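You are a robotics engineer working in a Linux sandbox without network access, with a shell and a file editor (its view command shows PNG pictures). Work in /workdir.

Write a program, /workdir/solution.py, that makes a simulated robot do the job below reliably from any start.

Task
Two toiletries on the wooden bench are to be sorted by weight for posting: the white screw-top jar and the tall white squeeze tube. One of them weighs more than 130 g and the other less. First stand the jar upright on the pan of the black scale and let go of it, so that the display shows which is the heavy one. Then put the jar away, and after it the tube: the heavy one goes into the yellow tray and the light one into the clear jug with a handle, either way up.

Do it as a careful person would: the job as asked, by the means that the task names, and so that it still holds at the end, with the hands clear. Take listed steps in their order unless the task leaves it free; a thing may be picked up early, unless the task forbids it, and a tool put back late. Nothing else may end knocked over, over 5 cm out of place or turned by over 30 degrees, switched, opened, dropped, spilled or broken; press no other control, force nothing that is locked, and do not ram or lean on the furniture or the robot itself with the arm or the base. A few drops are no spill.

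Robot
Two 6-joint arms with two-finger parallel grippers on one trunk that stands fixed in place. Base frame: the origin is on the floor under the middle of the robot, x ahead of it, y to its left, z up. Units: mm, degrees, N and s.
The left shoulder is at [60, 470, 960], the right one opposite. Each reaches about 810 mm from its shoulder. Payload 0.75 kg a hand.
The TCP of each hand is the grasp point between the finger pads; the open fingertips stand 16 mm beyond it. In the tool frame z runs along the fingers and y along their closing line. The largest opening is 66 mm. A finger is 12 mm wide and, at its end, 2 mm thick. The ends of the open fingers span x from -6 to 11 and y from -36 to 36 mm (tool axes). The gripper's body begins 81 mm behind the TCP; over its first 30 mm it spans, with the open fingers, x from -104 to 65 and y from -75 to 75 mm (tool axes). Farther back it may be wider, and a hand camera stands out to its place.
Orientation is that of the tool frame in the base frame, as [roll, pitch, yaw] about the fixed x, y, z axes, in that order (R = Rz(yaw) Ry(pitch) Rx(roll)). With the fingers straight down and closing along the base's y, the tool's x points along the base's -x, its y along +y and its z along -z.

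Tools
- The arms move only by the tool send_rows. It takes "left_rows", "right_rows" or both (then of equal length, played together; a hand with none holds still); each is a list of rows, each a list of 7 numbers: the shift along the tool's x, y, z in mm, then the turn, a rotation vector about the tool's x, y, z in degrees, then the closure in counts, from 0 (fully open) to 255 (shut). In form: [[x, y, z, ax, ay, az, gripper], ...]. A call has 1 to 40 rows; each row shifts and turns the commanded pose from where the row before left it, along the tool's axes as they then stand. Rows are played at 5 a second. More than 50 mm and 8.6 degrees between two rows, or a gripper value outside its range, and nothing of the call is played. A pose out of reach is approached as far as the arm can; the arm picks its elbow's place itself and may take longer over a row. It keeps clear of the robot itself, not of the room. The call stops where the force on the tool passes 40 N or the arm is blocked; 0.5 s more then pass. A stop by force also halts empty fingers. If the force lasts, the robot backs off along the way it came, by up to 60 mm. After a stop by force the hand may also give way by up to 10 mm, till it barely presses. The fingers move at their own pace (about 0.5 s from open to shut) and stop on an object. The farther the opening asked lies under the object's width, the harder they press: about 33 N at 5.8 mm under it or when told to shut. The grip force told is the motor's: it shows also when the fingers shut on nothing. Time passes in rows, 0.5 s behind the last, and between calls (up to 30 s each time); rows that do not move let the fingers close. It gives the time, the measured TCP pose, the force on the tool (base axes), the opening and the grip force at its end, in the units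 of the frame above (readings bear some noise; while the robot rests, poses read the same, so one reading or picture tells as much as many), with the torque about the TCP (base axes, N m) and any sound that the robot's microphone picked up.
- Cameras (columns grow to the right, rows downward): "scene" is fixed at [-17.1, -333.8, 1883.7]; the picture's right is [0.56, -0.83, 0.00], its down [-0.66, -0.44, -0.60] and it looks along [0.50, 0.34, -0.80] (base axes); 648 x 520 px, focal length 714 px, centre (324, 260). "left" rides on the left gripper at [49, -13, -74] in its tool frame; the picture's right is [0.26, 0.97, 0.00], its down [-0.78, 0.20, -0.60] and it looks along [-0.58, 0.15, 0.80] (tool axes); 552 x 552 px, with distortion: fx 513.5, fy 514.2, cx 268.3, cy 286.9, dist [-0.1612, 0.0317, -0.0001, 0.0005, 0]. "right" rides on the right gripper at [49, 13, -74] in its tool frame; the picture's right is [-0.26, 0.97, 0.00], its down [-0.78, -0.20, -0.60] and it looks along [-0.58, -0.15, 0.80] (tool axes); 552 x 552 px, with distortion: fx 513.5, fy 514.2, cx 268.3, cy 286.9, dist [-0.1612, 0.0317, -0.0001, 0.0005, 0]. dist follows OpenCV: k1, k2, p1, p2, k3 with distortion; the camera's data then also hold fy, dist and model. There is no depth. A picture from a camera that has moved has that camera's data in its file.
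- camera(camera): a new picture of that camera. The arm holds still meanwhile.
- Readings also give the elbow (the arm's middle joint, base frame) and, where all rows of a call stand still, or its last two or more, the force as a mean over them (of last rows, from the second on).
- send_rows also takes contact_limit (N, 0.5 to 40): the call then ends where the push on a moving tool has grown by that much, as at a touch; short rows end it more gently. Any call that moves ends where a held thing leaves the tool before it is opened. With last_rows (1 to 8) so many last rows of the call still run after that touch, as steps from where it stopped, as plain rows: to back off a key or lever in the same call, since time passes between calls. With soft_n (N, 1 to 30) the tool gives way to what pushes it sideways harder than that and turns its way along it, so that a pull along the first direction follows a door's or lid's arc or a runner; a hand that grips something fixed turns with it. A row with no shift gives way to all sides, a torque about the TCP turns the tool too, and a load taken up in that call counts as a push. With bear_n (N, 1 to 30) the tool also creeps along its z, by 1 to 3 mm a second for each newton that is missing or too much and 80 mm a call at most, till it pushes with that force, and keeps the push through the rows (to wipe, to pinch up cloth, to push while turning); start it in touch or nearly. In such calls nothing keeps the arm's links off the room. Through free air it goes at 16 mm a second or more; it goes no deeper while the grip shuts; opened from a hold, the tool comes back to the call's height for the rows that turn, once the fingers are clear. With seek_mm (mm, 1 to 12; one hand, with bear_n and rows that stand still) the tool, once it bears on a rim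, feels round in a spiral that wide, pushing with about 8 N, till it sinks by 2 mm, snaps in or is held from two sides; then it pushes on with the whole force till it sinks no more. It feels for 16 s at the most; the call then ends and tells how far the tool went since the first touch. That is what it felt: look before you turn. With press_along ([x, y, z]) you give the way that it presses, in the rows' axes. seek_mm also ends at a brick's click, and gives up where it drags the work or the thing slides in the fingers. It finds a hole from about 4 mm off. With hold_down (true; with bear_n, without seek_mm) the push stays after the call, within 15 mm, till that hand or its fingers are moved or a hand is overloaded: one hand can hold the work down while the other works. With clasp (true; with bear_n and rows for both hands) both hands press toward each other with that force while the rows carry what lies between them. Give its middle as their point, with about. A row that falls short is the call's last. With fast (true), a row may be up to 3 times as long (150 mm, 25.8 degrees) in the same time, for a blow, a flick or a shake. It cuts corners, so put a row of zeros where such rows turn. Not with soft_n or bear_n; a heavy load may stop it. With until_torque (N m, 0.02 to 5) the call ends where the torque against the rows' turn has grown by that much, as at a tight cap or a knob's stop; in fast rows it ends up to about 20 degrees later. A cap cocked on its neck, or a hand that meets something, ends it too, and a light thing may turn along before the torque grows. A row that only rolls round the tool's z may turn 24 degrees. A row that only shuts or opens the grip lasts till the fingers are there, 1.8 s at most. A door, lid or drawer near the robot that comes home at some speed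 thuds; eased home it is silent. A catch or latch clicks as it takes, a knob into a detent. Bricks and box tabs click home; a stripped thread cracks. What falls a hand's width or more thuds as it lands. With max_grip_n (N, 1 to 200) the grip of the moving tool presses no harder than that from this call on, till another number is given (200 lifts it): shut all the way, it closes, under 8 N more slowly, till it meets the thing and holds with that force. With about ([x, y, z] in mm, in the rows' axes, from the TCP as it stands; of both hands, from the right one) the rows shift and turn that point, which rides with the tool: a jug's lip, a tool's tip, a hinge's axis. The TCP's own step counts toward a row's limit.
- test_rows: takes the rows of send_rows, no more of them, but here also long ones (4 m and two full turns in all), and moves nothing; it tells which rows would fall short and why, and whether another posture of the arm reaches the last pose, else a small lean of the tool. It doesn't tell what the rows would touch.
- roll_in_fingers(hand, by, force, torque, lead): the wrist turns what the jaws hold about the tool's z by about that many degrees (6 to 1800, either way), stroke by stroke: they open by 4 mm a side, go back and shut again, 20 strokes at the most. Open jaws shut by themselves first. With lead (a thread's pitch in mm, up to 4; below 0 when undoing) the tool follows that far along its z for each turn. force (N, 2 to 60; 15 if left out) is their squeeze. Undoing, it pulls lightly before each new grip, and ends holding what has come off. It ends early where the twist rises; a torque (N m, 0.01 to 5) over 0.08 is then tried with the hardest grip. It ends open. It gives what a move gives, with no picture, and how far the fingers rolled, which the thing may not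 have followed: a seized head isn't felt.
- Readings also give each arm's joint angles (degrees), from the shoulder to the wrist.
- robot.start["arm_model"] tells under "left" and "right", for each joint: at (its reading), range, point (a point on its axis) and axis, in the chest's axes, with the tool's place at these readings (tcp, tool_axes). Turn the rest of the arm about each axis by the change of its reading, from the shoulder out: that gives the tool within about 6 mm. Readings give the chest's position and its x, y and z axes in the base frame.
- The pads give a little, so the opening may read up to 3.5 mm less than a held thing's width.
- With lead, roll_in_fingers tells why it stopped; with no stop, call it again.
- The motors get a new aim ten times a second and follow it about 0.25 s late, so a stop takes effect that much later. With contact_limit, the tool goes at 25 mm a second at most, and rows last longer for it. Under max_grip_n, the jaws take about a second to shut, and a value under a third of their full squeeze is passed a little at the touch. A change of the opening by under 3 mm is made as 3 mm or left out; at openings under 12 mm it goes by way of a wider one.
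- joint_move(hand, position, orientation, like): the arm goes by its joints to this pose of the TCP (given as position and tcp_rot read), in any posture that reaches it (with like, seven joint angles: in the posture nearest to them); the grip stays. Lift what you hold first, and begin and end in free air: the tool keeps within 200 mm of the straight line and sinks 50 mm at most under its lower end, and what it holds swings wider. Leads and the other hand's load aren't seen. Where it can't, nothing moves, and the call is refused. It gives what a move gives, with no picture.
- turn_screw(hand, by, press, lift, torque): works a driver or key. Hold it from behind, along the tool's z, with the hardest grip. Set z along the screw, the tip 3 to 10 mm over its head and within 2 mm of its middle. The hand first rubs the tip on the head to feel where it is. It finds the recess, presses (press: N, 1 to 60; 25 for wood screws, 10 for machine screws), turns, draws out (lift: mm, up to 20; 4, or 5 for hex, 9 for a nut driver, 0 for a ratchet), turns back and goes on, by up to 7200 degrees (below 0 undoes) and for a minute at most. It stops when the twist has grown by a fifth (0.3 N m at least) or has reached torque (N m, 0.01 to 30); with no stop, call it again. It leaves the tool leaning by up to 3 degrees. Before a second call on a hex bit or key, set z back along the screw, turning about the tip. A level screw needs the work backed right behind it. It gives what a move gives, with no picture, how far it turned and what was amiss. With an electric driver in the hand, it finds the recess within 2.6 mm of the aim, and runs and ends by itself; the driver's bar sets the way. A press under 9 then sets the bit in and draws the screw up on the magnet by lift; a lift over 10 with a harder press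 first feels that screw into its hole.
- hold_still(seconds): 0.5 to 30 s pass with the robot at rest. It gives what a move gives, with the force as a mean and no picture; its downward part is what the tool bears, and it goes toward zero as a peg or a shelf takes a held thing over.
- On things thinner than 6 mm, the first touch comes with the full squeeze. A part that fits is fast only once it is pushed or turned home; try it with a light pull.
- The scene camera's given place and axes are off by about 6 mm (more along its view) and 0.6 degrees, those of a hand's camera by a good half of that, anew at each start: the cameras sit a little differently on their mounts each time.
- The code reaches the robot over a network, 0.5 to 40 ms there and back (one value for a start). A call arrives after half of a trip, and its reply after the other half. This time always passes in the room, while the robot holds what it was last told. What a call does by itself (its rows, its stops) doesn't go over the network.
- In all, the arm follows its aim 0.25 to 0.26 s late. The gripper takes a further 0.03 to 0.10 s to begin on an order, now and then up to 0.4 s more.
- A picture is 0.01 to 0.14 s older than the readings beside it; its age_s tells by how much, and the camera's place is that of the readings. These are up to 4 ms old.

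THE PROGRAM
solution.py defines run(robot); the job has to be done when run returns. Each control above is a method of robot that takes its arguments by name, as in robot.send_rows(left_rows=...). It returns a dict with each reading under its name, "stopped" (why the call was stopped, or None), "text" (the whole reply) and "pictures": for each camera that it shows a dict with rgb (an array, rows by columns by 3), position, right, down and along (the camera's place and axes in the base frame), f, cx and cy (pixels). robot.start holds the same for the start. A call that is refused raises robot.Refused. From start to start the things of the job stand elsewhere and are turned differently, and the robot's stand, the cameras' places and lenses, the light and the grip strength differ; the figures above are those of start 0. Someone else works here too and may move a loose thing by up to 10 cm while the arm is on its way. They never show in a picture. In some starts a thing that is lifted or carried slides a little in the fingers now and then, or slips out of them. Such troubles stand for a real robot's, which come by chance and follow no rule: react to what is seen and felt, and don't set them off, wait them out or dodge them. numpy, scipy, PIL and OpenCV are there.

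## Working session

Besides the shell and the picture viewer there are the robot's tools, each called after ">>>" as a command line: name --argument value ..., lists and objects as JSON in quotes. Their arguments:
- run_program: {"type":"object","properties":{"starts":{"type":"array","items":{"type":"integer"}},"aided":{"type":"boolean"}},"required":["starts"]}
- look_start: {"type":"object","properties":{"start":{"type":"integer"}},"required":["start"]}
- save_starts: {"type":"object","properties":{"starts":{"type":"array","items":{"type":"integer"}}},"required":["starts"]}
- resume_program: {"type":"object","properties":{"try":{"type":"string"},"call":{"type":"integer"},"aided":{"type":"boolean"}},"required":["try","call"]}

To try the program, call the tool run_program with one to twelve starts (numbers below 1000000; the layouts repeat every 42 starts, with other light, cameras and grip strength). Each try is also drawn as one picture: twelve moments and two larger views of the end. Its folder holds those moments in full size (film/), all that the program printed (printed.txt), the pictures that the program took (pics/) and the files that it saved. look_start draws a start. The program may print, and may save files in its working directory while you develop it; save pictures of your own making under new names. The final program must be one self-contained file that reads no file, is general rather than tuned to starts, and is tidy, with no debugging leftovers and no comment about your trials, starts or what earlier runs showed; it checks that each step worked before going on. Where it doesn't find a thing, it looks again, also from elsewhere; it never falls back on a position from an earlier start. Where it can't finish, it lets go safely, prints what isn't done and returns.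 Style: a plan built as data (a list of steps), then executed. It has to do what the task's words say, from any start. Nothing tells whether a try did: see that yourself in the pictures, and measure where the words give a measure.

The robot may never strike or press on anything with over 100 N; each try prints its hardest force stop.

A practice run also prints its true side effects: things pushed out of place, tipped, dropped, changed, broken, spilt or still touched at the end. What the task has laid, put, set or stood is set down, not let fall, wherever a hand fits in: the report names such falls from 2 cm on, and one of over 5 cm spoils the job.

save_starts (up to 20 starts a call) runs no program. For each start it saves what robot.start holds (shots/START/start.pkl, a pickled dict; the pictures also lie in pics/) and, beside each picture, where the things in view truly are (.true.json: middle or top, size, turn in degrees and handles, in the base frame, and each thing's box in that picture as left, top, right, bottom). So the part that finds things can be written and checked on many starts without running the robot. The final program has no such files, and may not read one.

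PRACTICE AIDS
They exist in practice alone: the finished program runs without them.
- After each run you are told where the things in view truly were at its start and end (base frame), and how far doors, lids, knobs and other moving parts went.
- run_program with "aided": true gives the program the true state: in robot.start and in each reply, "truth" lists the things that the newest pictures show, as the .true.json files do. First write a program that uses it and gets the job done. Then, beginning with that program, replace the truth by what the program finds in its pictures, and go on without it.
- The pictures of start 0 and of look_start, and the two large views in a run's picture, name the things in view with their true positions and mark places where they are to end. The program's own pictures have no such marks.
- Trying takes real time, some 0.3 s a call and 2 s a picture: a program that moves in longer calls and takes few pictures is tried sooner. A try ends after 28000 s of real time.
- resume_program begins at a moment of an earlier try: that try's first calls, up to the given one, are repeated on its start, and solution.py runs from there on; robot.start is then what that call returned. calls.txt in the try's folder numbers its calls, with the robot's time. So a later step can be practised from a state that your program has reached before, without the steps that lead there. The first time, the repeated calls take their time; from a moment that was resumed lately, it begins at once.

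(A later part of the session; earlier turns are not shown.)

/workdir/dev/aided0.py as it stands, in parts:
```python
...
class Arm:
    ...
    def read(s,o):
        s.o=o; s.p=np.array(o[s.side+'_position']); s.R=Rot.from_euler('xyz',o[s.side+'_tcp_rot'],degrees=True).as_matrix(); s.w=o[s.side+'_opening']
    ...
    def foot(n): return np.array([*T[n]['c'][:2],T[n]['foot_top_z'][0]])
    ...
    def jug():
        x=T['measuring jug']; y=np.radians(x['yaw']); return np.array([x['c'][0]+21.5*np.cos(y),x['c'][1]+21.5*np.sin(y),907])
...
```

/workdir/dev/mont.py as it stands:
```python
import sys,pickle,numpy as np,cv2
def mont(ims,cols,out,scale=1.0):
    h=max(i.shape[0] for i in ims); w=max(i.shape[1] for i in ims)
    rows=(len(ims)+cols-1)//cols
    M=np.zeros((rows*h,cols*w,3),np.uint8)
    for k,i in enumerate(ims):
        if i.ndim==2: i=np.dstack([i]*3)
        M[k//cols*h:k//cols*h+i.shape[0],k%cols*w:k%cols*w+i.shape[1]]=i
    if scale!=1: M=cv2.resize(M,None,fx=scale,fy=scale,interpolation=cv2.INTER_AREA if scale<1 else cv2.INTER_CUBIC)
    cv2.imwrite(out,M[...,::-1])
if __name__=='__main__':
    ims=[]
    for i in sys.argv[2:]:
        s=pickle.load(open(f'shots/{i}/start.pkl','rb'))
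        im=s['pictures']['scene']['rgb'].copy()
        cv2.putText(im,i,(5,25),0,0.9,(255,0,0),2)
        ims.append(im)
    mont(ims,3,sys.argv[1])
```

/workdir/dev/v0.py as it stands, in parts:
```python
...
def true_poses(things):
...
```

View /workdir/dev/m1.png

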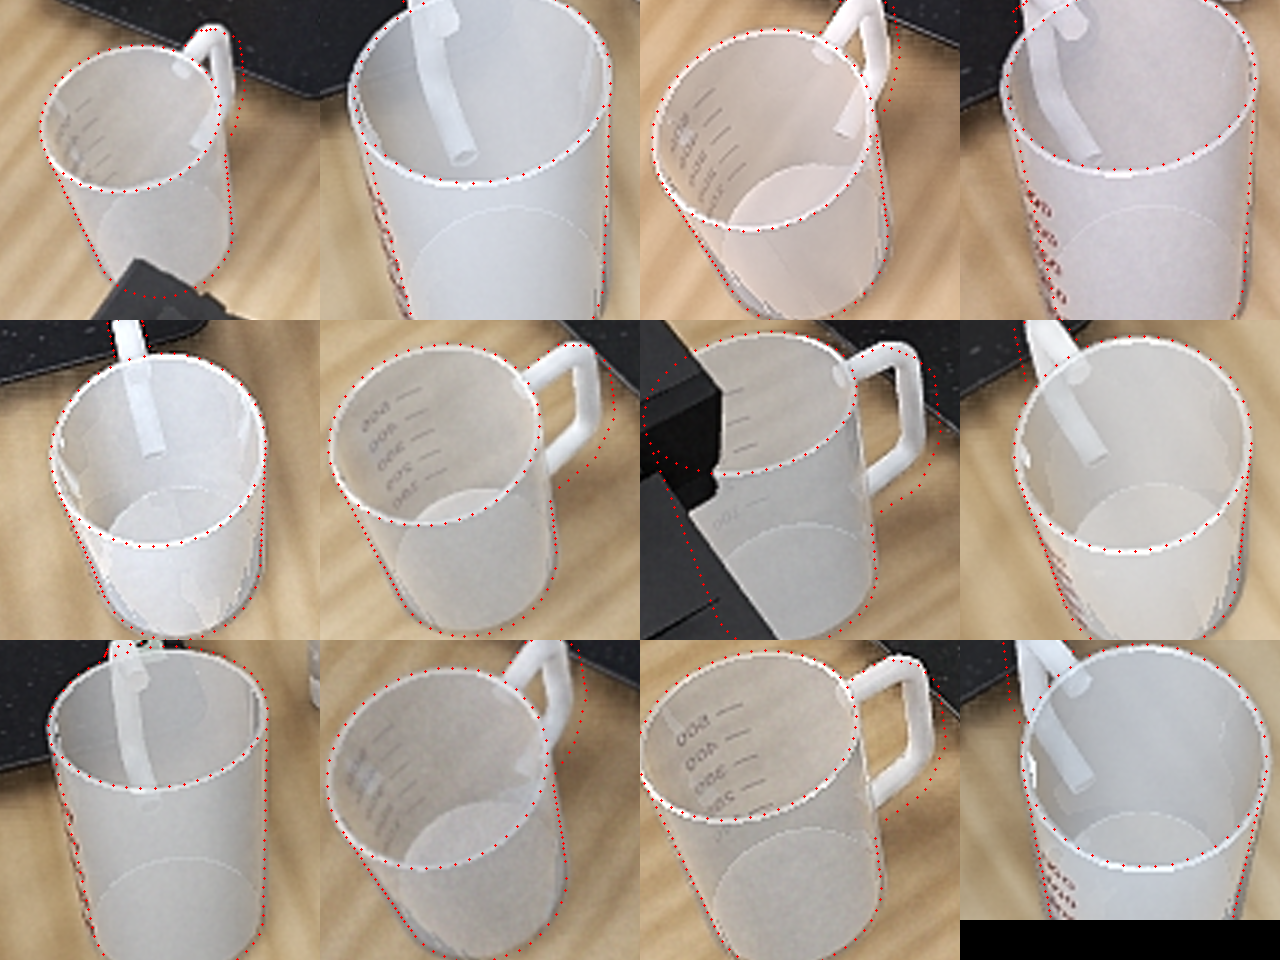

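```bash
cd /workdir; mkdir -p src; cat > src/10_head.py <<'E'
"""Weigh the jar on the scale, then sort the jar and the tube into the tray and the jug.

Things are found by fitting their outlines to edges in the pictures. The scene camera
sets the frame in which they are kept; each hand camera tells how far its hand truly
is from its readings. Poses are 4 x 4 matrices, lengths mm and angles degrees.
"""
from dataclasses import dataclass, field
from functools import cached_property, lru_cache
from itertools import product

import cv2
import numpy as np
from scipy.spatial import cKDTree
from scipy.spatial.transform import Rotation

LIMIT_G = 130
BENCH_Z = 900.0
BENCH_AREA = ((280, -620), (840, 620))


class Setback(Exception):
    """Something did not go as planned; the step may be tried again."""


# ---------------------------------------------------------------- geometry

def rotation(vector):
    return cv2.Rodrigues(np.radians(np.asarray(vector, float)))[0]


def rotation_vector(matrix):
    return Rotation.from_matrix(matrix[:3, :3]).as_rotvec(degrees=True)


def pose(at=(0, 0, 0), turn=(0, 0, 0)):
    """Pose from a position and a rotation vector or matrix."""
    result = np.eye(4)
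    result[:3, :3] = turn if np.ndim(turn) == 2 else rotation(turn)
    result[:3, 3] = at
    return result


def inverse(frame):
    return pose(-frame[:3, :3].T @ frame[:3, 3], frame[:3, :3].T)


def apply(frame, points):
    return np.asarray(points) @ frame[:3, :3].T + frame[:3, 3]


def nudged(frame, shift=(0, 0, 0), turn=(0, 0, 0)):
    """The pose shifted, and turned about its own origin, in the outer frame's axes."""
    return pose(frame[:3, 3] + shift, rotation(turn) @ frame[:3, :3])


def raised(frame, height):
    return nudged(frame, (0, 0, height))


def distance(first, second):
    return float(np.linalg.norm(first[:3, 3] - second[:3, 3]))


def between(first, second, step_mm, step_deg):
    """Evenly spaced poses after the first, up to and including the second."""
    shift = second[:3, 3] - first[:3, 3]
    turn = rotation_vector(second @ inverse(first))
    count = int(max(np.linalg.norm(shift) / step_mm, np.linalg.norm(turn) / step_deg)) + 1
    return [nudged(first, shift * k / count, turn * k / count) for k in range(1, count + 1)]


def grid(low, high, step):
    axes = [np.arange(a, b + step / 2, step) for a, b in zip(low, high)]
    return np.stack(np.meshgrid(*axes), -1).reshape(-1, len(axes))


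def walk(loop, step):
    """Evenly spaced points on a closed polygon, and its direction at each."""
    legs = np.roll(loop, -1, 0) - loop
    lengths = np.linalg.norm(legs, axis=1)
    starts = np.r_[0, np.cumsum(lengths)]
    marks = np.arange(step / 2, starts[-1], step)
    leg = np.searchsorted(starts, marks, side="right") - 1
    directions = legs[leg] / lengths[leg, None]
    return loop[leg] + directions * (marks - starts[leg])[:, None], directions


E
cat > src/20_shapes.py <<'E'
# ---------------------------------------------------------------- shapes

def ring(z, half_x, half_y=None):
    angles = np.linspace(0, 2 * np.pi, 32, endpoint=False)
    return np.column_stack([half_x * np.cos(angles), (half_y or half_x) * np.sin(angles),
                            np.full(len(angles), z)])


def plate(z, length, width, corner=0, x=0):
    """A level rectangle with rounded corners."""
    return np.array([(x + sx * (length / 2 - corner) + corner * np.cos(angle),
                      sy * (width / 2 - corner) + corner * np.sin(angle), z)
                     for k, (sx, sy) in enumerate([(1, 1), (-1, 1), (-1, -1), (1, -1)])
                     for angle in np.linspace(k, k + 1, 5 if corner else 1) * np.pi / 2])


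def rod(start, end, radius):
    axes = np.linalg.svd([np.subtract(end, start)])[2]
    loop = ring(0, radius)[::4, :2] @ axes[1:]
    return [loop + start, loop + end]


@dataclass(eq=False)
class Shape:
    """Convex parts, each lofted through its loops, and lines that show from above."""
    parts: list
    lines: list = field(default_factory=list)
    hollow: bool = False
    grain: float = 6

    @cached_property
    def corners(self):
        return [np.vstack(part) for part in self.parts]

    @cached_property
    def middle(self):
        return (self.corners[0].min(0) + self.corners[0].max(0)) / 2

    @cached_property
    def skin(self):
        """Points all over the surface."""
        points = []
        for part in self.parts:
            bottom, top = (0.02 * loop + 0.98 * loop.mean(0) for loop in (part[0], part[-1]))
            loops = [bottom, *part] if self.hollow else [bottom, *part, top]
            for low, high in zip(loops, loops[1:]):
                count = int(np.linalg.norm(high - low, axis=1).max() / self.grain) + 2
                points += [walk(low + share * (high - low), self.grain)[0]
                           for share in np.linspace(0, 1, count)]
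        return np.vstack(points + self.corners)


@dataclass(eq=False)
class Kind:
    """A thing of the job, with its origin under its foot."""
    shape: Shape
    colour: str
    yaws: tuple
    search_step: float
    floor: float = 0
    floor_size: tuple = (0, 0)
    lying: np.ndarray = None

    @cached_property
    def height(self):
        return self.shape.skin[:, 2].max()


JUG_HANDLE = [(44, 0, 104), (80, 0, 106), (78, 0, 58), (42, 0, 32)]
DISPLAY_X, PAN_X = -86, 18

KINDS = {
    "scale": Kind(
        Shape([[plate(0, 205, 155, 17), plate(11, 217, 166.5, 17), plate(18, 217, 166.5, 17)]],
              [plate(18, 25.5, 61, x=DISPLAY_X)]),
        "black", tuple(range(0, 180, 10)), 8, floor=18, floor_size=(217, 166)),
    "tray": Kind(
        Shape([[plate(0, 190, 129, 10), plate(40, 206, 146, 18)]],
              [plate(40, 206, 146, 18), plate(40, 190.5, 131, 11)], hollow=True),
        "yellow", tuple(range(0, 180, 10)), 8, floor=4, floor_size=(186, 126)),
    "jug": Kind(
        Shape([[ring(0, 39.5), ring(124.5, 47.3)],
               *(rod(a, b, 6) for a, b in zip(JUG_HANDLE, JUG_HANDLE[1:]))],
              [ring(124.5, 46.8)], hollow=True),
        "white", (0, 90, 180, 270), 5, floor=5, floor_size=(70, 70)),
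    "jar": Kind(
        Shape([[ring(0, 22), ring(4, 25), ring(71, 25), ring(84, 19.7)],
               [ring(86.5, 22.4), ring(105.7, 22.4)]], [ring(105.7, 22.4)]),
        "white", (0,), 4, lying=pose((-50, 0, 25), (0, 90, 0))),
    "tube": Kind(
        Shape([[ring(21, 15.8), ring(90, 17.7, 10.7), ring(140, 20, 5.5), ring(180, 17.3, 1.5)],
               [ring(0, 14.3), ring(19.5, 14.3)]]),
        "white", (0, 45, 90, 135), 4,
        lying=pose((-85, 0, 17), (0, 95, 0)) @ pose(turn=(0, 0, 90))),
}

FINGER = [np.array([(-1.6, 0, 16), (8.65, 0, 16), (8.15, 2.35, 16), (-3, 1, 16)]),
          np.array([(-21.1, 5.2, -40), (17, 0, -40), (20, 24.95, -40), (-8.2, 21, -40)])]
FINGER_ROOT = [FINGER[1], plate(-81, 50, 40) + (0, 22, 0)]
PALM = Shape([[plate(-81, 169, 150, x=-19.5), plate(-140, 169, 150, x=-19.5)],
              rod((40, 0, -63), (62, 0, -92), 27), rod((0, 0, -140), (0, 0, -200), 45)], grain=14)
ARM_RADIUS = 45


@lru_cache(maxsize=None)
def fingers(opening, roots=True):
    """Both fingers in the tool frame, at an opening in mm."""
    parts = (FINGER, FINGER_ROOT) if roots else (FINGER,)
    return Shape([[(loop + (0, opening / 2, 0)) * (1, side, 1) for loop in part]
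                  for side in (1, -1) for part in parts])


E
cat > src/30_view.py <<'E'
# ---------------------------------------------------------------- pictures

def camera_pose(picture):
    axes = np.column_stack([picture["right"], picture["down"], picture["along"]])
    return pose(picture["position"], Rotation.from_matrix(axes).as_matrix())


def sample(image, pixels):
    flat = pixels.reshape(-1, 2).astype(np.float32)
    block = np.resize(flat, (len(flat) // 1024 + 1, 1024, 2))
    values = cv2.remap(image, block, None, cv2.INTER_LINEAR).reshape(-1, *image.shape[2:])
    return values[:len(flat)].reshape(*pixels.shape[:-1], *image.shape[2:])


def doubled(normals):
    """Directions at twice their angle, so that opposite ones count alike."""
    x, y = normals[..., 0], normals[..., 1]
    return np.stack([x * x - y * y, 2 * x * y], -1)


def within(polygon, pixels, margin):
    legs = np.roll(polygon, -1, 0) - polygon
    normals = legs[:, ::-1] * (1, -1) / (np.linalg.norm(legs, axis=1)[:, None] + 1e-9)
    return (pixels @ normals.T - (polygon * normals).sum(1) < -margin).all(1)


def soft_step(values, width):
    return (0.5 + 0.5 * np.tanh(values / width)).astype(np.float32)


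class View:
    """A picture freed of distortion, with its edges and its camera's pose.

    Methods that take `seen` want the shape's pose in the camera's frame.
    """

    def __init__(self, picture):
        rgb = picture["rgb"]
        self.camera = camera_pose(picture)
        self.focal = picture["f"]
        self.centre = np.array([picture["cx"], picture["cy"]], float)
        valid = np.ones(rgb.shape[:2], np.uint8)
        if "dist" in picture:
            lens = np.array([[self.focal, 0, picture["cx"]], [0, picture["fy"], picture["cy"]],
                             [0, 0, 1]])
            self.centre += 20
            ideal = np.array([[self.focal, 0, self.centre[0]], [0, self.focal, self.centre[1]],
                              [0, 0, 1]])
            maps = cv2.initUndistortRectifyMap(lens, np.array(picture["dist"], float), None, ideal,
                                               (rgb.shape[1] + 40, rgb.shape[0] + 40), cv2.CV_32FC1)
            valid = cv2.remap(valid, *maps, cv2.INTER_NEAREST)
            rgb = cv2.remap(rgb, *maps, cv2.INTER_LINEAR, borderMode=cv2.BORDER_REPLICATE)
        self.rgb = rgb.astype(np.float32)
        self.free = cv2.erode(valid, np.ones((5, 5), np.uint8), borderValue=0)
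        red, green, blue = cv2.split(self.rgb / 160)
        self.tones = cv2.merge([(red + green + blue) / 3, 2 * (red - green), 2 * (green - blue)])
        self.tensor = cv2.GaussianBlur(self.gradients(0.8), (0, 0), 0.7)
        self.edges = self.tensor[..., :2] / (self.tensor[..., 2:] + 0.025 ** 2)

    def gradients(self, blur):
        """Structure tensor: the doubled direction of the gradient, then its energy."""
        tones = cv2.GaussianBlur(self.tones, (0, 0), blur)
        gx, gy = (cv2.Sobel(tones, cv2.CV_32F, *order, scale=1 / 8) for order in ((1, 0), (0, 1)))
        return np.dstack([(gx * gx - gy * gy).sum(2), 2 * (gx * gy).sum(2),
                          (gx * gx + gy * gy).sum(2)])

    def soft_edges(self, blur):
        tensor = self.gradients(blur) * blur ** 2
        return tensor[..., :2] / (tensor[..., 2:] + 0.05 ** 2) * self.free[..., None]

    @cached_property
    def colours(self):
        """How much each pixel looks white, yellow or black beside the bench's wood."""
        logs = np.log(cv2.GaussianBlur(self.rgb, (0, 0), 1) + 4)
        warmth, light = logs[..., 0] - logs[..., 2], logs.mean(2)
        spots = grid(*BENCH_AREA, 15)
        pixels = self.project(apply(inverse(self.camera), np.c_[spots, np.full(len(spots), BENCH_Z)]))
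        pixels = pixels[sample(self.free, pixels) > 0]
        warmths, lights = (sample(image, pixels) if len(pixels) else image for image in (warmth, light))
        wood = max(np.percentile(warmths, 62), 0.2)
        warmth, light = warmth / wood, light - np.median(lights[warmths >= np.median(warmths)])
        return {"white": soft_step(0.85 - warmth, 0.15) * soft_step(light + 0.6, 0.15),
                "yellow": soft_step(warmth - 0.9, 0.2) * soft_step(light + 0.7, 0.15),
                "black": soft_step(0.7 - warmth, 0.2) * soft_step(0.25 - light, 0.3)}

    def project(self, points):
        return self.focal * points[..., :2] / np.maximum(points[..., 2:], 1) + self.centre

    def hulls(self, shape, seen):
        """Each part's silhouette, as points of the shape and as pixels."""
        found = []
        for corners in shape.corners:
            points = apply(seen, corners)
            ahead = points[:, 2] > 12
            if ahead.sum() > 3:
                pixels = self.project(points[ahead]).astype(np.float32)
                order = cv2.convexHull(pixels, returnPoints=False).ravel()
                found.append((corners[ahead][order], pixels[order]))
        return found

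    def cover(self, mask, shape, frame, margin):
        """Blank out in the mask what the shape hides, and some pixels around it."""
        for _, polygon in self.hulls(shape, inverse(self.camera) @ frame):
            polygon = np.round(polygon).astype(np.int32)
            cv2.fillConvexPoly(mask, polygon, 0)
            cv2.polylines(mask, [polygon], True, 0, 2 * margin + 1)

    def outline(self, shape, seen, step=4):
        """Points of the shape on its visible edges, their pixels and the normals there."""
        hulls = self.hulls(shape, seen)
        pieces = [np.zeros((0, 6))]
        lines = [line for line in shape.lines if inverse(seen)[2, 3] > line[0, 2]]
        for index, loop in enumerate([hull[0] for hull in hulls] + lines):
            points, directions = walk(loop, step)
            pixels = self.project(apply(seen, points))
            is_line = index >= len(hulls)
            inside = np.zeros(len(points), bool)
            for other, (_, polygon) in enumerate(hulls):
                if other != index:
                    inside |= within(polygon, pixels, 1.5 if is_line else -1)
            pieces.append(np.c_[points, directions][inside == is_line])
        points, directions = np.hsplit(np.vstack(pieces), 2)
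        pixels = self.project(apply(seen, points))
        along = self.project(apply(seen, points + 0.5 * directions)) - pixels
        normals = along[:, ::-1] * (1, -1) / (np.linalg.norm(along, axis=1)[:, None] + 1e-9)
        return points, pixels, normals

    def nearest_edges(self, pixels, normals, reach):
        """Distance along each normal to the likeliest edge, and that edge's strength."""
        offsets = np.arange(-reach - 1, reach + 2)
        tensor = sample(self.tensor, pixels[:, None] + offsets[:, None] * normals[:, None])
        across = 2 * (tensor[..., :2] * doubled(normals)[:, None]).sum(2) - tensor[..., 2]
        slope = np.sqrt(np.maximum(across, 0))
        before, here, after = slope[:, :-2], slope[:, 1:-1], slope[:, 2:]
        strength = here / (here + 0.04) * ((here >= before) & (here > after))
        best = (strength * np.exp(-(offsets[1:-1] / reach) ** 2)).argmax(1)
        at = np.arange(len(best)), best
        bend = np.minimum(before[at] - 2 * here[at] + after[at], -1e-9)
        fine = np.clip(0.5 * (before[at] - after[at]) / bend, -0.5, 0.5)
        return offsets[best + 1] + fine, strength[at]

    def support(self, shape, seen, free):
        """How well edges bear out the visible outline (0 to 1), and the share that is visible."""
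        _, pixels, normals = self.outline(shape, seen)
        visible = sample(free, pixels) > 0
        if visible.sum() < 5:
            return 0.0, 0.0
        agreement = (sample(self.edges, pixels[visible]) * doubled(normals[visible])).sum(1)
        return float(agreement.mean()), float(visible.mean())


def fit(terms, spreads, start=None, reaches=(8, 6, 4, 3, 2, 2)):
    """Parameters that lay outlines on edges, held near zero by their expected spreads.

    Each term is (view, shape, function from parameters to the seen pose, free pixels).
    """
    prior = np.asarray(spreads, float) ** -2
    values = np.zeros(len(prior)) if start is None else np.array(start, float)
    for reach in reaches:
        rows = []
        for view, shape, seen, free in terms:
            points, pixels, normals = view.outline(shape, seen(values))
            visible = sample(free, pixels) > 0
            if visible.sum() > 3:
                points, pixels, normals = points[visible], pixels[visible], normals[visible]
                slopes = [((view.project(apply(seen(values + step), points)) - pixels)
                           * normals).sum(1) / 0.05 for step in 0.05 * np.eye(len(values))]
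                rows.append((np.column_stack(slopes), *view.nearest_edges(pixels, normals, reach)))
        if not rows:
            break
        slopes, gaps, strengths = (np.concatenate(column) for column in zip(*rows))
        change = np.zeros(len(values))
        for _ in range(4):
            misses = (gaps - slopes @ change) / (0.3 * reach)
            weights = (strengths / (0.6 * reach)) ** 2 / (1 + misses ** 2)
            change = np.linalg.solve(slopes.T @ (weights[:, None] * slopes) + np.diag(prior),
                                     slopes.T @ (weights * gaps) - prior * values)
        values = values + change
    return values


def peaks(places, scores, apart, count):
    """Indices of the best scores whose places lie some way from each other."""
    chosen = []
    for index in np.argsort(-scores)[:3000]:
        if all(np.linalg.norm(places[index] - places[other]) > apart for other in chosen):
            chosen.append(index)
            if len(chosen) == count:
                break
    return chosen


E
cat > src/40_bench.py <<'E'
# ---------------------------------------------------------------- finding things

@dataclass
class Sighting:
    frame: np.ndarray
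    support: float
    visible: float
    likeness: float

    @property
    def score(self):
        return self.support * self.visible ** 0.25 * min(1.0, 0.3 + self.likeness)


class Bench:
    """Where the things of the job were last seen."""

    def __init__(self):
        self.frames = {}

    def middle(self, name):
        return apply(self.frames[name], KINDS[name].shape.middle)

    def over(self, holder, spots):
        """Which of these spots (x, y) lie over the floor of the scale, the tray or the jug."""
        frame = self.frames[holder]
        local = (spots - frame[:2, 3]) @ frame[:2, :2]
        return (np.abs(local) < np.array(KINDS[holder].floor_size) / 2).all(-1)

    def ground(self, name, spots):
        """Height of what the thing would rest on at these spots."""
        heights = np.full(len(spots), BENCH_Z)
        if KINDS[name].lying is not None:
            for holder in self.frames:
                heights[self.over(holder, spots)] = BENCH_Z + KINDS[holder].floor
        return heights

    def unhidden(self, view, name, frame):
        """The view's free pixels, less those where other things stand in front of this one."""
        free = view.free.copy()
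        eye = view.camera[:3, 3]
        middle = apply(frame, KINDS[name].shape.middle)
        for other, other_frame in self.frames.items():
            nearer = np.linalg.norm((self.middle(other) - eye)[:2]) < np.linalg.norm((middle - eye)[:2])
            tall = KINDS[other].height > 50
            if other != name and tall and (nearer or KINDS[name].height < 50):
                view.cover(free, KINDS[other].shape, other_frame, 1)
        return free

    def judge(self, view, name, frame):
        kind, free = KINDS[name], self.unhidden(view, name, frame)
        seen = inverse(view.camera) @ frame
        support, visible = view.support(kind.shape, seen, free)
        inner = view.project(apply(seen, 0.75 * kind.shape.skin[::7] + 0.25 * kind.shape.middle))
        inner = inner[sample(free, inner) > 0]
        likeness = sample(view.colours[kind.colour], inner).mean() if len(inner) else 0
        return Sighting(frame, support, visible, float(likeness))

    def refine(self, view, name, frame, any_yaw=False):
        """Slide and turn a guessed pose until the outline lies on the picture's edges."""
        shape, free = KINDS[name].shape, self.unhidden(view, name, frame)
        to_camera = inverse(view.camera)
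        middle = apply(frame, shape.middle)
        zoom = max(1, round(view.focal / np.linalg.norm(middle - view.camera[:3, 3])))

        def settled(guess, reaches):
            def moved(x):
                return pose(middle + (x[0], x[1], 0), (0, 0, x[2])) @ pose(-middle) @ guess
            terms = [(view, shape, lambda x: to_camera @ moved(x), free)]
            return moved(fit(terms, (10, 10, 15), reaches=reaches))

        frame = settled(frame, (5 * zoom, 4 * zoom, 3 * zoom, 2, 2))
        if any_yaw:
            turned = [nudged(frame, turn=(0, 0, yaw)) for yaw in range(0, 360, 10)]
            frame = max(turned, key=lambda f: view.support(shape, to_camera @ f, free)[0])
            frame = settled(frame, (3 * zoom, 2, 2))
        return self.judge(view, name, frame)

    def sweep(self, view, name, area, lying):
        """The likeliest poses of a thing anywhere in the area, standing or lying."""
        kind = KINDS[name]
        rests = ([pose(turn=(0, 0, yaw)) @ kind.lying for yaw in range(0, 360, 12)] if lying
                 else [pose(turn=(0, 0, yaw)) for yaw in kind.yaws])
        to_camera = inverse(view.camera)
        spots = grid(*area, kind.search_step)
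        spots = np.c_[spots, self.ground(name, spots)]
        middles = apply(to_camera, spots + (0, 0, apply(rests[0], kind.shape.middle)[2]))
        colour = view.colours[kind.colour] * view.free
        keep = sample(cv2.blur(colour, (15, 15)), view.project(middles)) > 0.2
        if not keep.any():
            return []
        spots = spots[keep]
        edges = view.soft_edges(max(1.2, 0.6 * kind.search_step * view.focal
                                    / np.median(middles[keep, 2])))
        scores = np.zeros((len(spots), len(rests)))
        tiles = np.unique(spots[:, :2] // 120, axis=0, return_inverse=True)[1].ravel()
        for tile, (k, rest) in product(range(tiles.max() + 1), enumerate(rests)):
            members = spots[tiles == tile]
            seen = to_camera @ pose(members.mean(0)) @ rest
            points, _, normals = view.outline(kind.shape, seen, 2 * kind.search_step)
            if len(points):
                shifts = ((members - members.mean(0)) @ to_camera[:3, :3].T)[:, None]
                rim = view.project(apply(seen, points) + shifts)
                inner = view.project(apply(seen, 0.6 * points[::4] + 0.4 * kind.shape.middle) + shifts)
                scores[tiles == tile, k] = ((sample(edges, rim) * doubled(normals)).sum(2).mean(1)
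                                            * np.minimum(1, 0.3 + sample(colour, inner).mean(1)))
        return [pose(spots[i]) @ rests[scores[i].argmax()]
                for i in peaks(spots, scores.max(1), 20, 8)]

    def clashes(self, name, frame):
        """Whether the thing would be inside another one there."""
        points = apply(frame, KINDS[name].shape.skin[::3])
        points = points[points[:, 2] > points[:, 2].min() + 10]
        return any(np.isfinite(cKDTree(apply(other_frame, KINDS[other].shape.skin))
                               .query(points, distance_upper_bound=4)[0]).mean() > 0.08
                   for other, other_frame in self.frames.items() if other != name)

    def search(self, view, name, area, lying=False):
        sightings = [self.refine(view, name, guess) for guess in self.sweep(view, name, area, lying)]
        sightings = [s for s in sightings if not self.clashes(name, s.frame)]
        sightings.sort(key=lambda s: -s.score)
        if not lying:
            sightings = [self.refine(view, name, s.frame, any_yaw=True) for s in sightings[:3]]
        return sorted(sightings, key=lambda s: -s.score)


E
cat > dev/lib.py <<'E'
import glob,pickle,json,sys,time,numpy as np,cv2
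sys.path.insert(0,'/workdir/dev')
from mont import mont
from v0 import true_poses
np.set_printoptions(precision=2,suppress=True,linewidth=200)
src=''.join(open(f).read() for f in sorted(glob.glob('/workdir/src/*.py')))
open('/workdir/dev/sol.py','w').write(src)
from sol import *
def draw(im,view,shape,frame,col=(255,0,0),step=4,k=1):
    for u in view.outline(shape,inverse(view.camera)@frame,step)[1]:
        if np.abs(u).max()<5000: cv2.circle(im,tuple(int(v) for v in np.round((u+0.5)*k-0.5)),1 if k>1 else 0,col,-1)
def start(i):
    s=pickle.load(open(f'/workdir/shots/{i}/start.pkl','rb')); T=true_poses(json.load(open(f'/workdir/shots/{i}/pics/000_scene.true.json'))['things'])
    nom=dict(jar=(410,-50,0),tube=(400,90,90),scale=(580,20,0),jug=(520,220,-90),tray=(520,-180,0))
    n=next(iter(T)); off=np.round((T[n][:2,3]-nom[n][:2])/10)*10
    return s,{k:pose([v[0]+off[0],v[1]+off[1],900],(0,0,v[2])) for k,v in nom.items()},set(T)
E
cat > dev/f1.py <<'E'
from lib import *
import collections
res=collections.defaultdict(list)
for i in range(int(sys.argv[1]),int(sys.argv[2])):
    s,T,vis=start(i); v=View(s['pictures']['scene']); b=Bench(); t=time.time(); line=''
    for n in KINDS:
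        S=b.search(v,n,BENCH_AREA)
        good=[x for x in S if distance(x.frame,T[n])<30]; bad=[x for x in S if distance(x.frame,T[n])>=30]
        if good: b.frames[n]=good[0].frame
        g=good[0] if good else None
        ye=(rotation_vector(g.frame@inverse(T[n]))[2]) if g else 0
        if n in('tray','tube'): ye=(ye+90)%180-90
        if n=='jar': ye=0
        res[n].append((i,n in vis,g.score if g else 0,bad[0].score if bad else 0,ye,g.likeness if g else 0))
pickle.dump(dict(res),open(f'/tmp/f1_{sys.argv[1]}.pkl','wb')); print(time.time()-t)
E
cat > dev/f1s.py <<'E'
import pickle,numpy as np
A=[pickle.load(open(f'/tmp/f1_{k}.pkl','rb')) for k in (0,30)]
for n in A[0]:
    r=np.array(A[0][n]+A[1][n],float); v=r[r[:,1]>0]
    print(n,'good pct',np.percentile(v[:,2],[0,10,50,100]).round(2),'bad pct',np.percentile(r[:,3],[50,90,100]).round(2),'like',np.percentile(v[:,5],[5,50]).round(2))
    print('   low:',[(int(x[0]),int(x[1]),round(x[2],2),round(x[3],2)) for x in r.tolist() if x[2]<0.45 or x[2]<x[3]+0.1])
    print('   yaw:',[(int(x[0]),round(x[4])) for x in r.tolist() if abs(x[4])>10])
E
cd dev; export OMP_NUM_THREADS=1 OPENBLAS_NUM_THREADS=1; python3 f1.py 0 30 & sleep 1; python3 f1.py 30 60; wait; python3 f1s.py
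```

```text
3.306575298309326
3.5621261596679688
scale good pct [0.33 0.68 0.86 0.93] bad pct [0.45 0.53 0.91] like [0.66 0.98]
   low: [(2, 1, 0.69, 0.59), (49, 1, 0.49, 0.91), (50, 1, 0.33, 0.28)]
   yaw: [(23, -180)]
tray good pct [0.65 0.73 0.81 0.95] bad pct [0.   0.54 0.64] like [0.79 0.91]
   low: [(5, 1, 0.7, 0.64)]
   yaw: []
jug good pct [0.   0.72 0.79 0.9 ] bad pct [0.14 0.44 0.77] like [0.96 1.  ]
   low: [(49, 1, 0.0, 0.77)]
   yaw: [(3, -127), (4, 11), (7, 175), (8, -155), (9, 38), (10, -11), (11, 11), (13, 32), (14, 40), (17, 17), (21, 42), (25, 157), (28, 43), (29, 28), (30, -15), (33, 32), (34, 14), (35, 37), (38, 20), (41, 32), (43, -13), (46, 12), (48, -14), (54, -12), (58, 26)]
jar good pct [0.58 0.76 0.81 0.94] bad pct [0.38 0.46 0.83] like [0.71 0.86]
   low: [(5, 1, 0.58, 0.83)]
   yaw: []
tube good pct [0.   0.8  0.85 0.94] bad pct [0.   0.71 0.83] like [0.94 0.98]
   low: [(4, 1, 0.79, 0.7), (18, 1, 0.85, 0.81), (22, 1, 0.68, 0.66), (34, 1, 0.0, 0.83), (50, 1, 0.71, 0.63)]
   yaw: [(54, 13)]
```

```bash
cd /workdir; ls -la src; cat > dev/f2.py <<'E'
from lib import *
ims=[]
for i in map(int,sys.argv[1:]):
    s,T,vis=start(i); v=View(s['pictures']['scene']); b=Bench(); im=s['pictures']['scene']['rgb'].copy(); line=''
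    for n in KINDS:
        S=b.search(v,n,BENCH_AREA)
        good=[x for x in S if distance(x.frame,T[n])<30]; bad=[x for x in S if distance(x.frame,T[n])>=30]
        if good: b.frames[n]=good[0].frame; draw(im,v,KINDS[n].shape,good[0].frame,(0,255,0))
        if bad and bad[0].score>0.55: draw(im,v,KINDS[n].shape,bad[0].frame); line+=f' {n} bad {bad[0].frame[:2,3]-T[n][:2,3]} {bad[0].score:.2f} vis {bad[0].visible:.2f};'
    print(i,line); cv2.putText(im,str(i),(5,25),0,0.9,(255,0,0),2); ims.append(im)
mont(ims,3,'/workdir/dev/m1.png',0.85)
E
cd dev; python3 f2.py 49 5 34 50 18 22
```

```text
total 40
drwxr-xr-x 2 agent agent 4096 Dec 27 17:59 .
drwxr-xr-x 8 agent agent 4096 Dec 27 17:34 ..
-rw-r--r-- 1 agent agent 2847 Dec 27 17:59 10_head.py
-rw-r--r-- 1 agent agent 4456 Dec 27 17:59 20_shapes.py
-rw-r--r-- 1 agent agent 9650 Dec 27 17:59 30_view.py
-rw-r--r-- 1 agent agent 6227 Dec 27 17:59 40_bench.py
49  scale bad [ 1.4  30.06] 0.91 vis 1.00; jug bad [ 0.07 31.92] 0.77 vis 1.00;
5  tray bad [-10.17 -35.18] 0.64 vis 1.00; jar bad [-17.79 -27.27] 0.83 vis 1.00; tube bad [-26.01 -38.95] 0.79 vis 1.00;
34  tube bad [ -7.05 -31.54] 0.83 vis 0.81;
50  tube bad [-21.47 -30.75] 0.63 vis 1.00;
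18  tube bad [270.14 303.9 ] 0.81 vis 1.00;
22  tray bad [-126.21 -267.1 ] 0.55 vis 0.69; tube bad [-12.93 -29.82] 0.66 vis 1.00;
```

View /workdir/dev/m1.png

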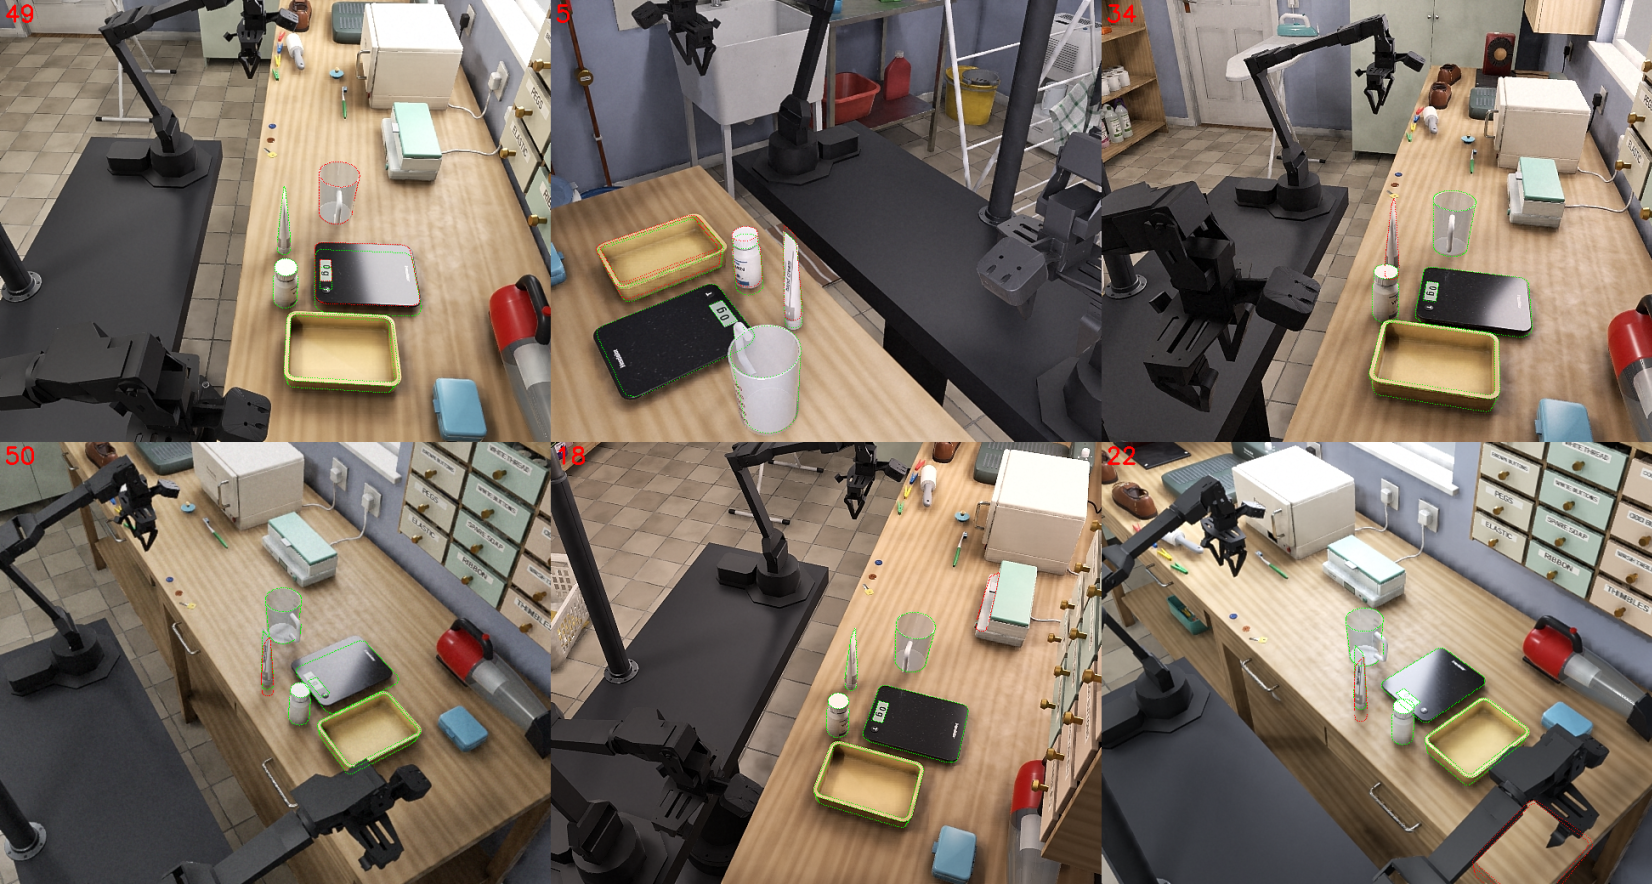

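```bash
cd /workdir; python3 - <<'E'
import re
p='src/30_view.py'; s=open(p).read()
old=s[s.index("        agreement = (sample(self.edges"):s.index("def fit(terms")]
new='''        pixels, normals = pixels[visible], normals[visible]
        agreement = (sample(self.edges, pixels) * doubled(normals)).sum(1)
        # Short ends count nearly as much as long sides.
        weights = 1 / (3 + (normals @ normals.T > 0.9).sum(1))
        return float(np.average(agreement, weights=weights)), float(visible.mean())


'''
open(p,'w').write(s.replace(old,new))
E
cat > dev/j2.py <<'E'
from lib import *
from scipy.optimize import minimize
V=[]
body=Shape([KINDS['jug'].shape.parts[0]],KINDS['jug'].shape.lines)
for i in range(60):
    s,T,vis=start(i)
    if 'jug' not in vis: continue
    v=View(s['pictures']['scene']); c=inverse(v.camera)
    x=fit([(v,body,lambda x:c@nudged(T['jug'],(x[0],x[1],0)),v.free)],[20,20],reaches=(14,10,8,6,4,3,2))
    M=c@nudged(T['jug'],(x[0],x[1],0))
    if v.support(body,M,v.free)[0]>0.7: V.append((v,M,v.soft_edges(1.2)))
print(len(V))
def shape(p):
    H=[(46,0,p[0]),(p[1],0,p[2]),(p[3],0,p[4]),(42,0,p[5])]
    return Shape([rod(a,b,p[6]) for a,b in zip(H,H[1:])])
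def cost(p):
    sh=shape(p); t=0
    for v,M,F in V:
        _,uv,n=v.outline(sh,M,3); t+=(sample(F,uv)*doubled(n)).sum(1).mean()
    return -t/len(V)
p0=np.array([104,80,106,78,58,32,6.])
r=minimize(cost,p0,method='Nelder-Mead',options=dict(maxfev=250,initial_simplex=np.vstack([p0,p0+np.diag([4,4,-4,4,-4,4,1])])))
print(cost(p0),r.fun,r.x)
E
cd dev; python3 j2.py
```

```text
51
-0.4444247122116712 -0.6245283137909392 [109.93  86.65 102.44  78.32  39.27  33.29   5.36]
```

```bash
cd /workdir; sed -i 's/^JUG_HANDLE = .*/JUG_HANDLE = [(46, 0, 110), (86.5, 0, 102.5), (78, 0, 39), (42, 0, 33)]/; s/rod(a, b, 6) for/rod(a, b, 5.5) for/' src/20_shapes.py
python3 - <<'E'
p='/workdir/dev/f1.py'; s=open(p).read()
s=s.replace("        good=[x","        if n=='scale':\n            c=[x for x in S if distance(x.frame,T[n])<50]\n            if c:\n                o=c[0].frame[:3,3]-T[n][:3,3]; T={k:nudged(f,o) for k,f in T.items()}; res['off'].append((i,1,np.linalg.norm(o),0,0,0))\n        good=[x").replace("<30]","<16]").replace(">=30]",">=16]")
s=s.replace("ye,g.likeness if g else 0))","ye,distance(g.frame,T[n]) if g else 0))")
open(p,'w').write(s)
p='/workdir/dev/f1s.py'; s=open(p).read()
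s=s.replace("'like',np.percentile(v[:,5],[5,50])","'dist',np.percentile(v[:,5],[50,90,100])")
open(p,'w').write(s)
E
cd dev; export OMP_NUM_THREADS=1 OPENBLAS_NUM_THREADS=1; python3 f1.py 0 30 & sleep 1; python3 f1.py 30 60; wait; python3 f1s.py
```

```text
3.1180660724639893
3.369903087615967
off good pct [ 1.01  3.55  9.82 30.09] bad pct [0. 0. 0.] dist [0. 0. 0.]
   low: []
   yaw: []
scale good pct [0.3  0.71 0.85 0.93] bad pct [0.42 0.51 0.55] dist [0. 0. 0.]
   low: [(50, 1, 0.3, 0.21)]
   yaw: [(23, -180)]
tray good pct [0.53 0.71 0.8  0.94] bad pct [0.41 0.51 0.76] dist [ 2.79  7.6  13.86]
   low: [(50, 1, 0.53, 0.76)]
   yaw: []
jug good pct [0.   0.75 0.8  0.91] bad pct [0.27 0.4  0.68] dist [2.85 5.91 9.57]
   low: [(50, 1, 0.0, 0.68)]
   yaw: [(3, 54), (12, 21), (30, 164), (33, 32), (34, 25), (39, 146), (48, -14), (54, -15)]
jar good pct [0.4  0.74 0.79 0.93] bad pct [0.37 0.47 0.72] dist [ 1.76  5.12 12.71]
   low: [(50, 1, 0.4, 0.72)]
   yaw: []
tube good pct [0.63 0.76 0.81 0.94] bad pct [0.53 0.67 0.76] dist [ 2.1   4.47 13.59]
   low: [(22, 1, 0.63, 0.58), (34, 1, 0.81, 0.74), (38, 1, 0.71, 0.76), (48, 1, 0.78, 0.71), (50, 1, 0.63, 0.53)]
   yaw: [(20, 20)]
```

```bash
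cd /workdir; cat > dev/f2.py <<'E'
from lib import *
ims=[]
for i in map(int,sys.argv[1:]):
    s,T,vis=start(i); v=View(s['pictures']['scene']); b=Bench(); im=cv2.resize(s['pictures']['scene']['rgb'],None,fx=2,fy=2,interpolation=cv2.INTER_CUBIC); line=''
    for n in KINDS:
        S=b.search(v,n,BENCH_AREA); b.frames[n]=S[0].frame; draw(im,v,KINDS[n].shape,S[0].frame,(0,255,0),k=2,step=7)
        line+=f'\n   {n} '+' | '.join(f'{(x.frame[:2,3]-T[n][:2,3]).round()} s{x.support:.2f} v{x.visible:.2f} l{x.likeness:.2f}' for x in S[:3]) if n in('scale','tube') else ''
    c=(2*v.project(apply(inverse(v.camera),[[500,40,950]]))[0]).astype(int); c=np.maximum(c,260)
    im=im[c[1]-260:c[1]+260,c[0]-260:c[0]+260].copy()
    print(i,line); cv2.putText(im,str(i),(5,25),0,0.9,(255,0,0),2); ims.append(im)
mont(ims,3,'/workdir/dev/m1.png')
E
cd dev; python3 f2.py 50 38 22
```

```text
50 
   scale [ -3. -23.] s0.45 v1.00 l0.37 | [  7. -13.] s0.42 v1.00 l0.37 | [32.  3.] s0.32 v1.00 l0.37
   tube [-11. -12.] s0.63 v1.00 l1.00 | [ 3. 15.] s0.53 v1.00 l1.00 | [14. 38.] s0.42 v1.00 l1.00
38 
   scale [-3.  2.] s0.83 v1.00 l0.80 | [ -3. -12.] s0.55 v1.00 l0.80 | [-66. -23.] s0.36 v1.00 l0.63
   tube [ -3. -14.] s0.78 v0.87 l0.90 | [-3.  5.] s0.72 v0.94 l0.97 | [  4. -64.] s0.69 v0.70 l0.89
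22 
   scale [10. -0.] s0.76 v1.00 l0.66 | [  9. -26.] s0.34 v1.00 l0.68 | [-13.   0.] s0.30 v1.00 l0.59
   tube [11.  1.] s0.63 v1.00 l1.00 | [ 101. -143.] s0.58 v1.00 l0.99 | [ 119. -143.] s0.43 v1.00 l0.90
```

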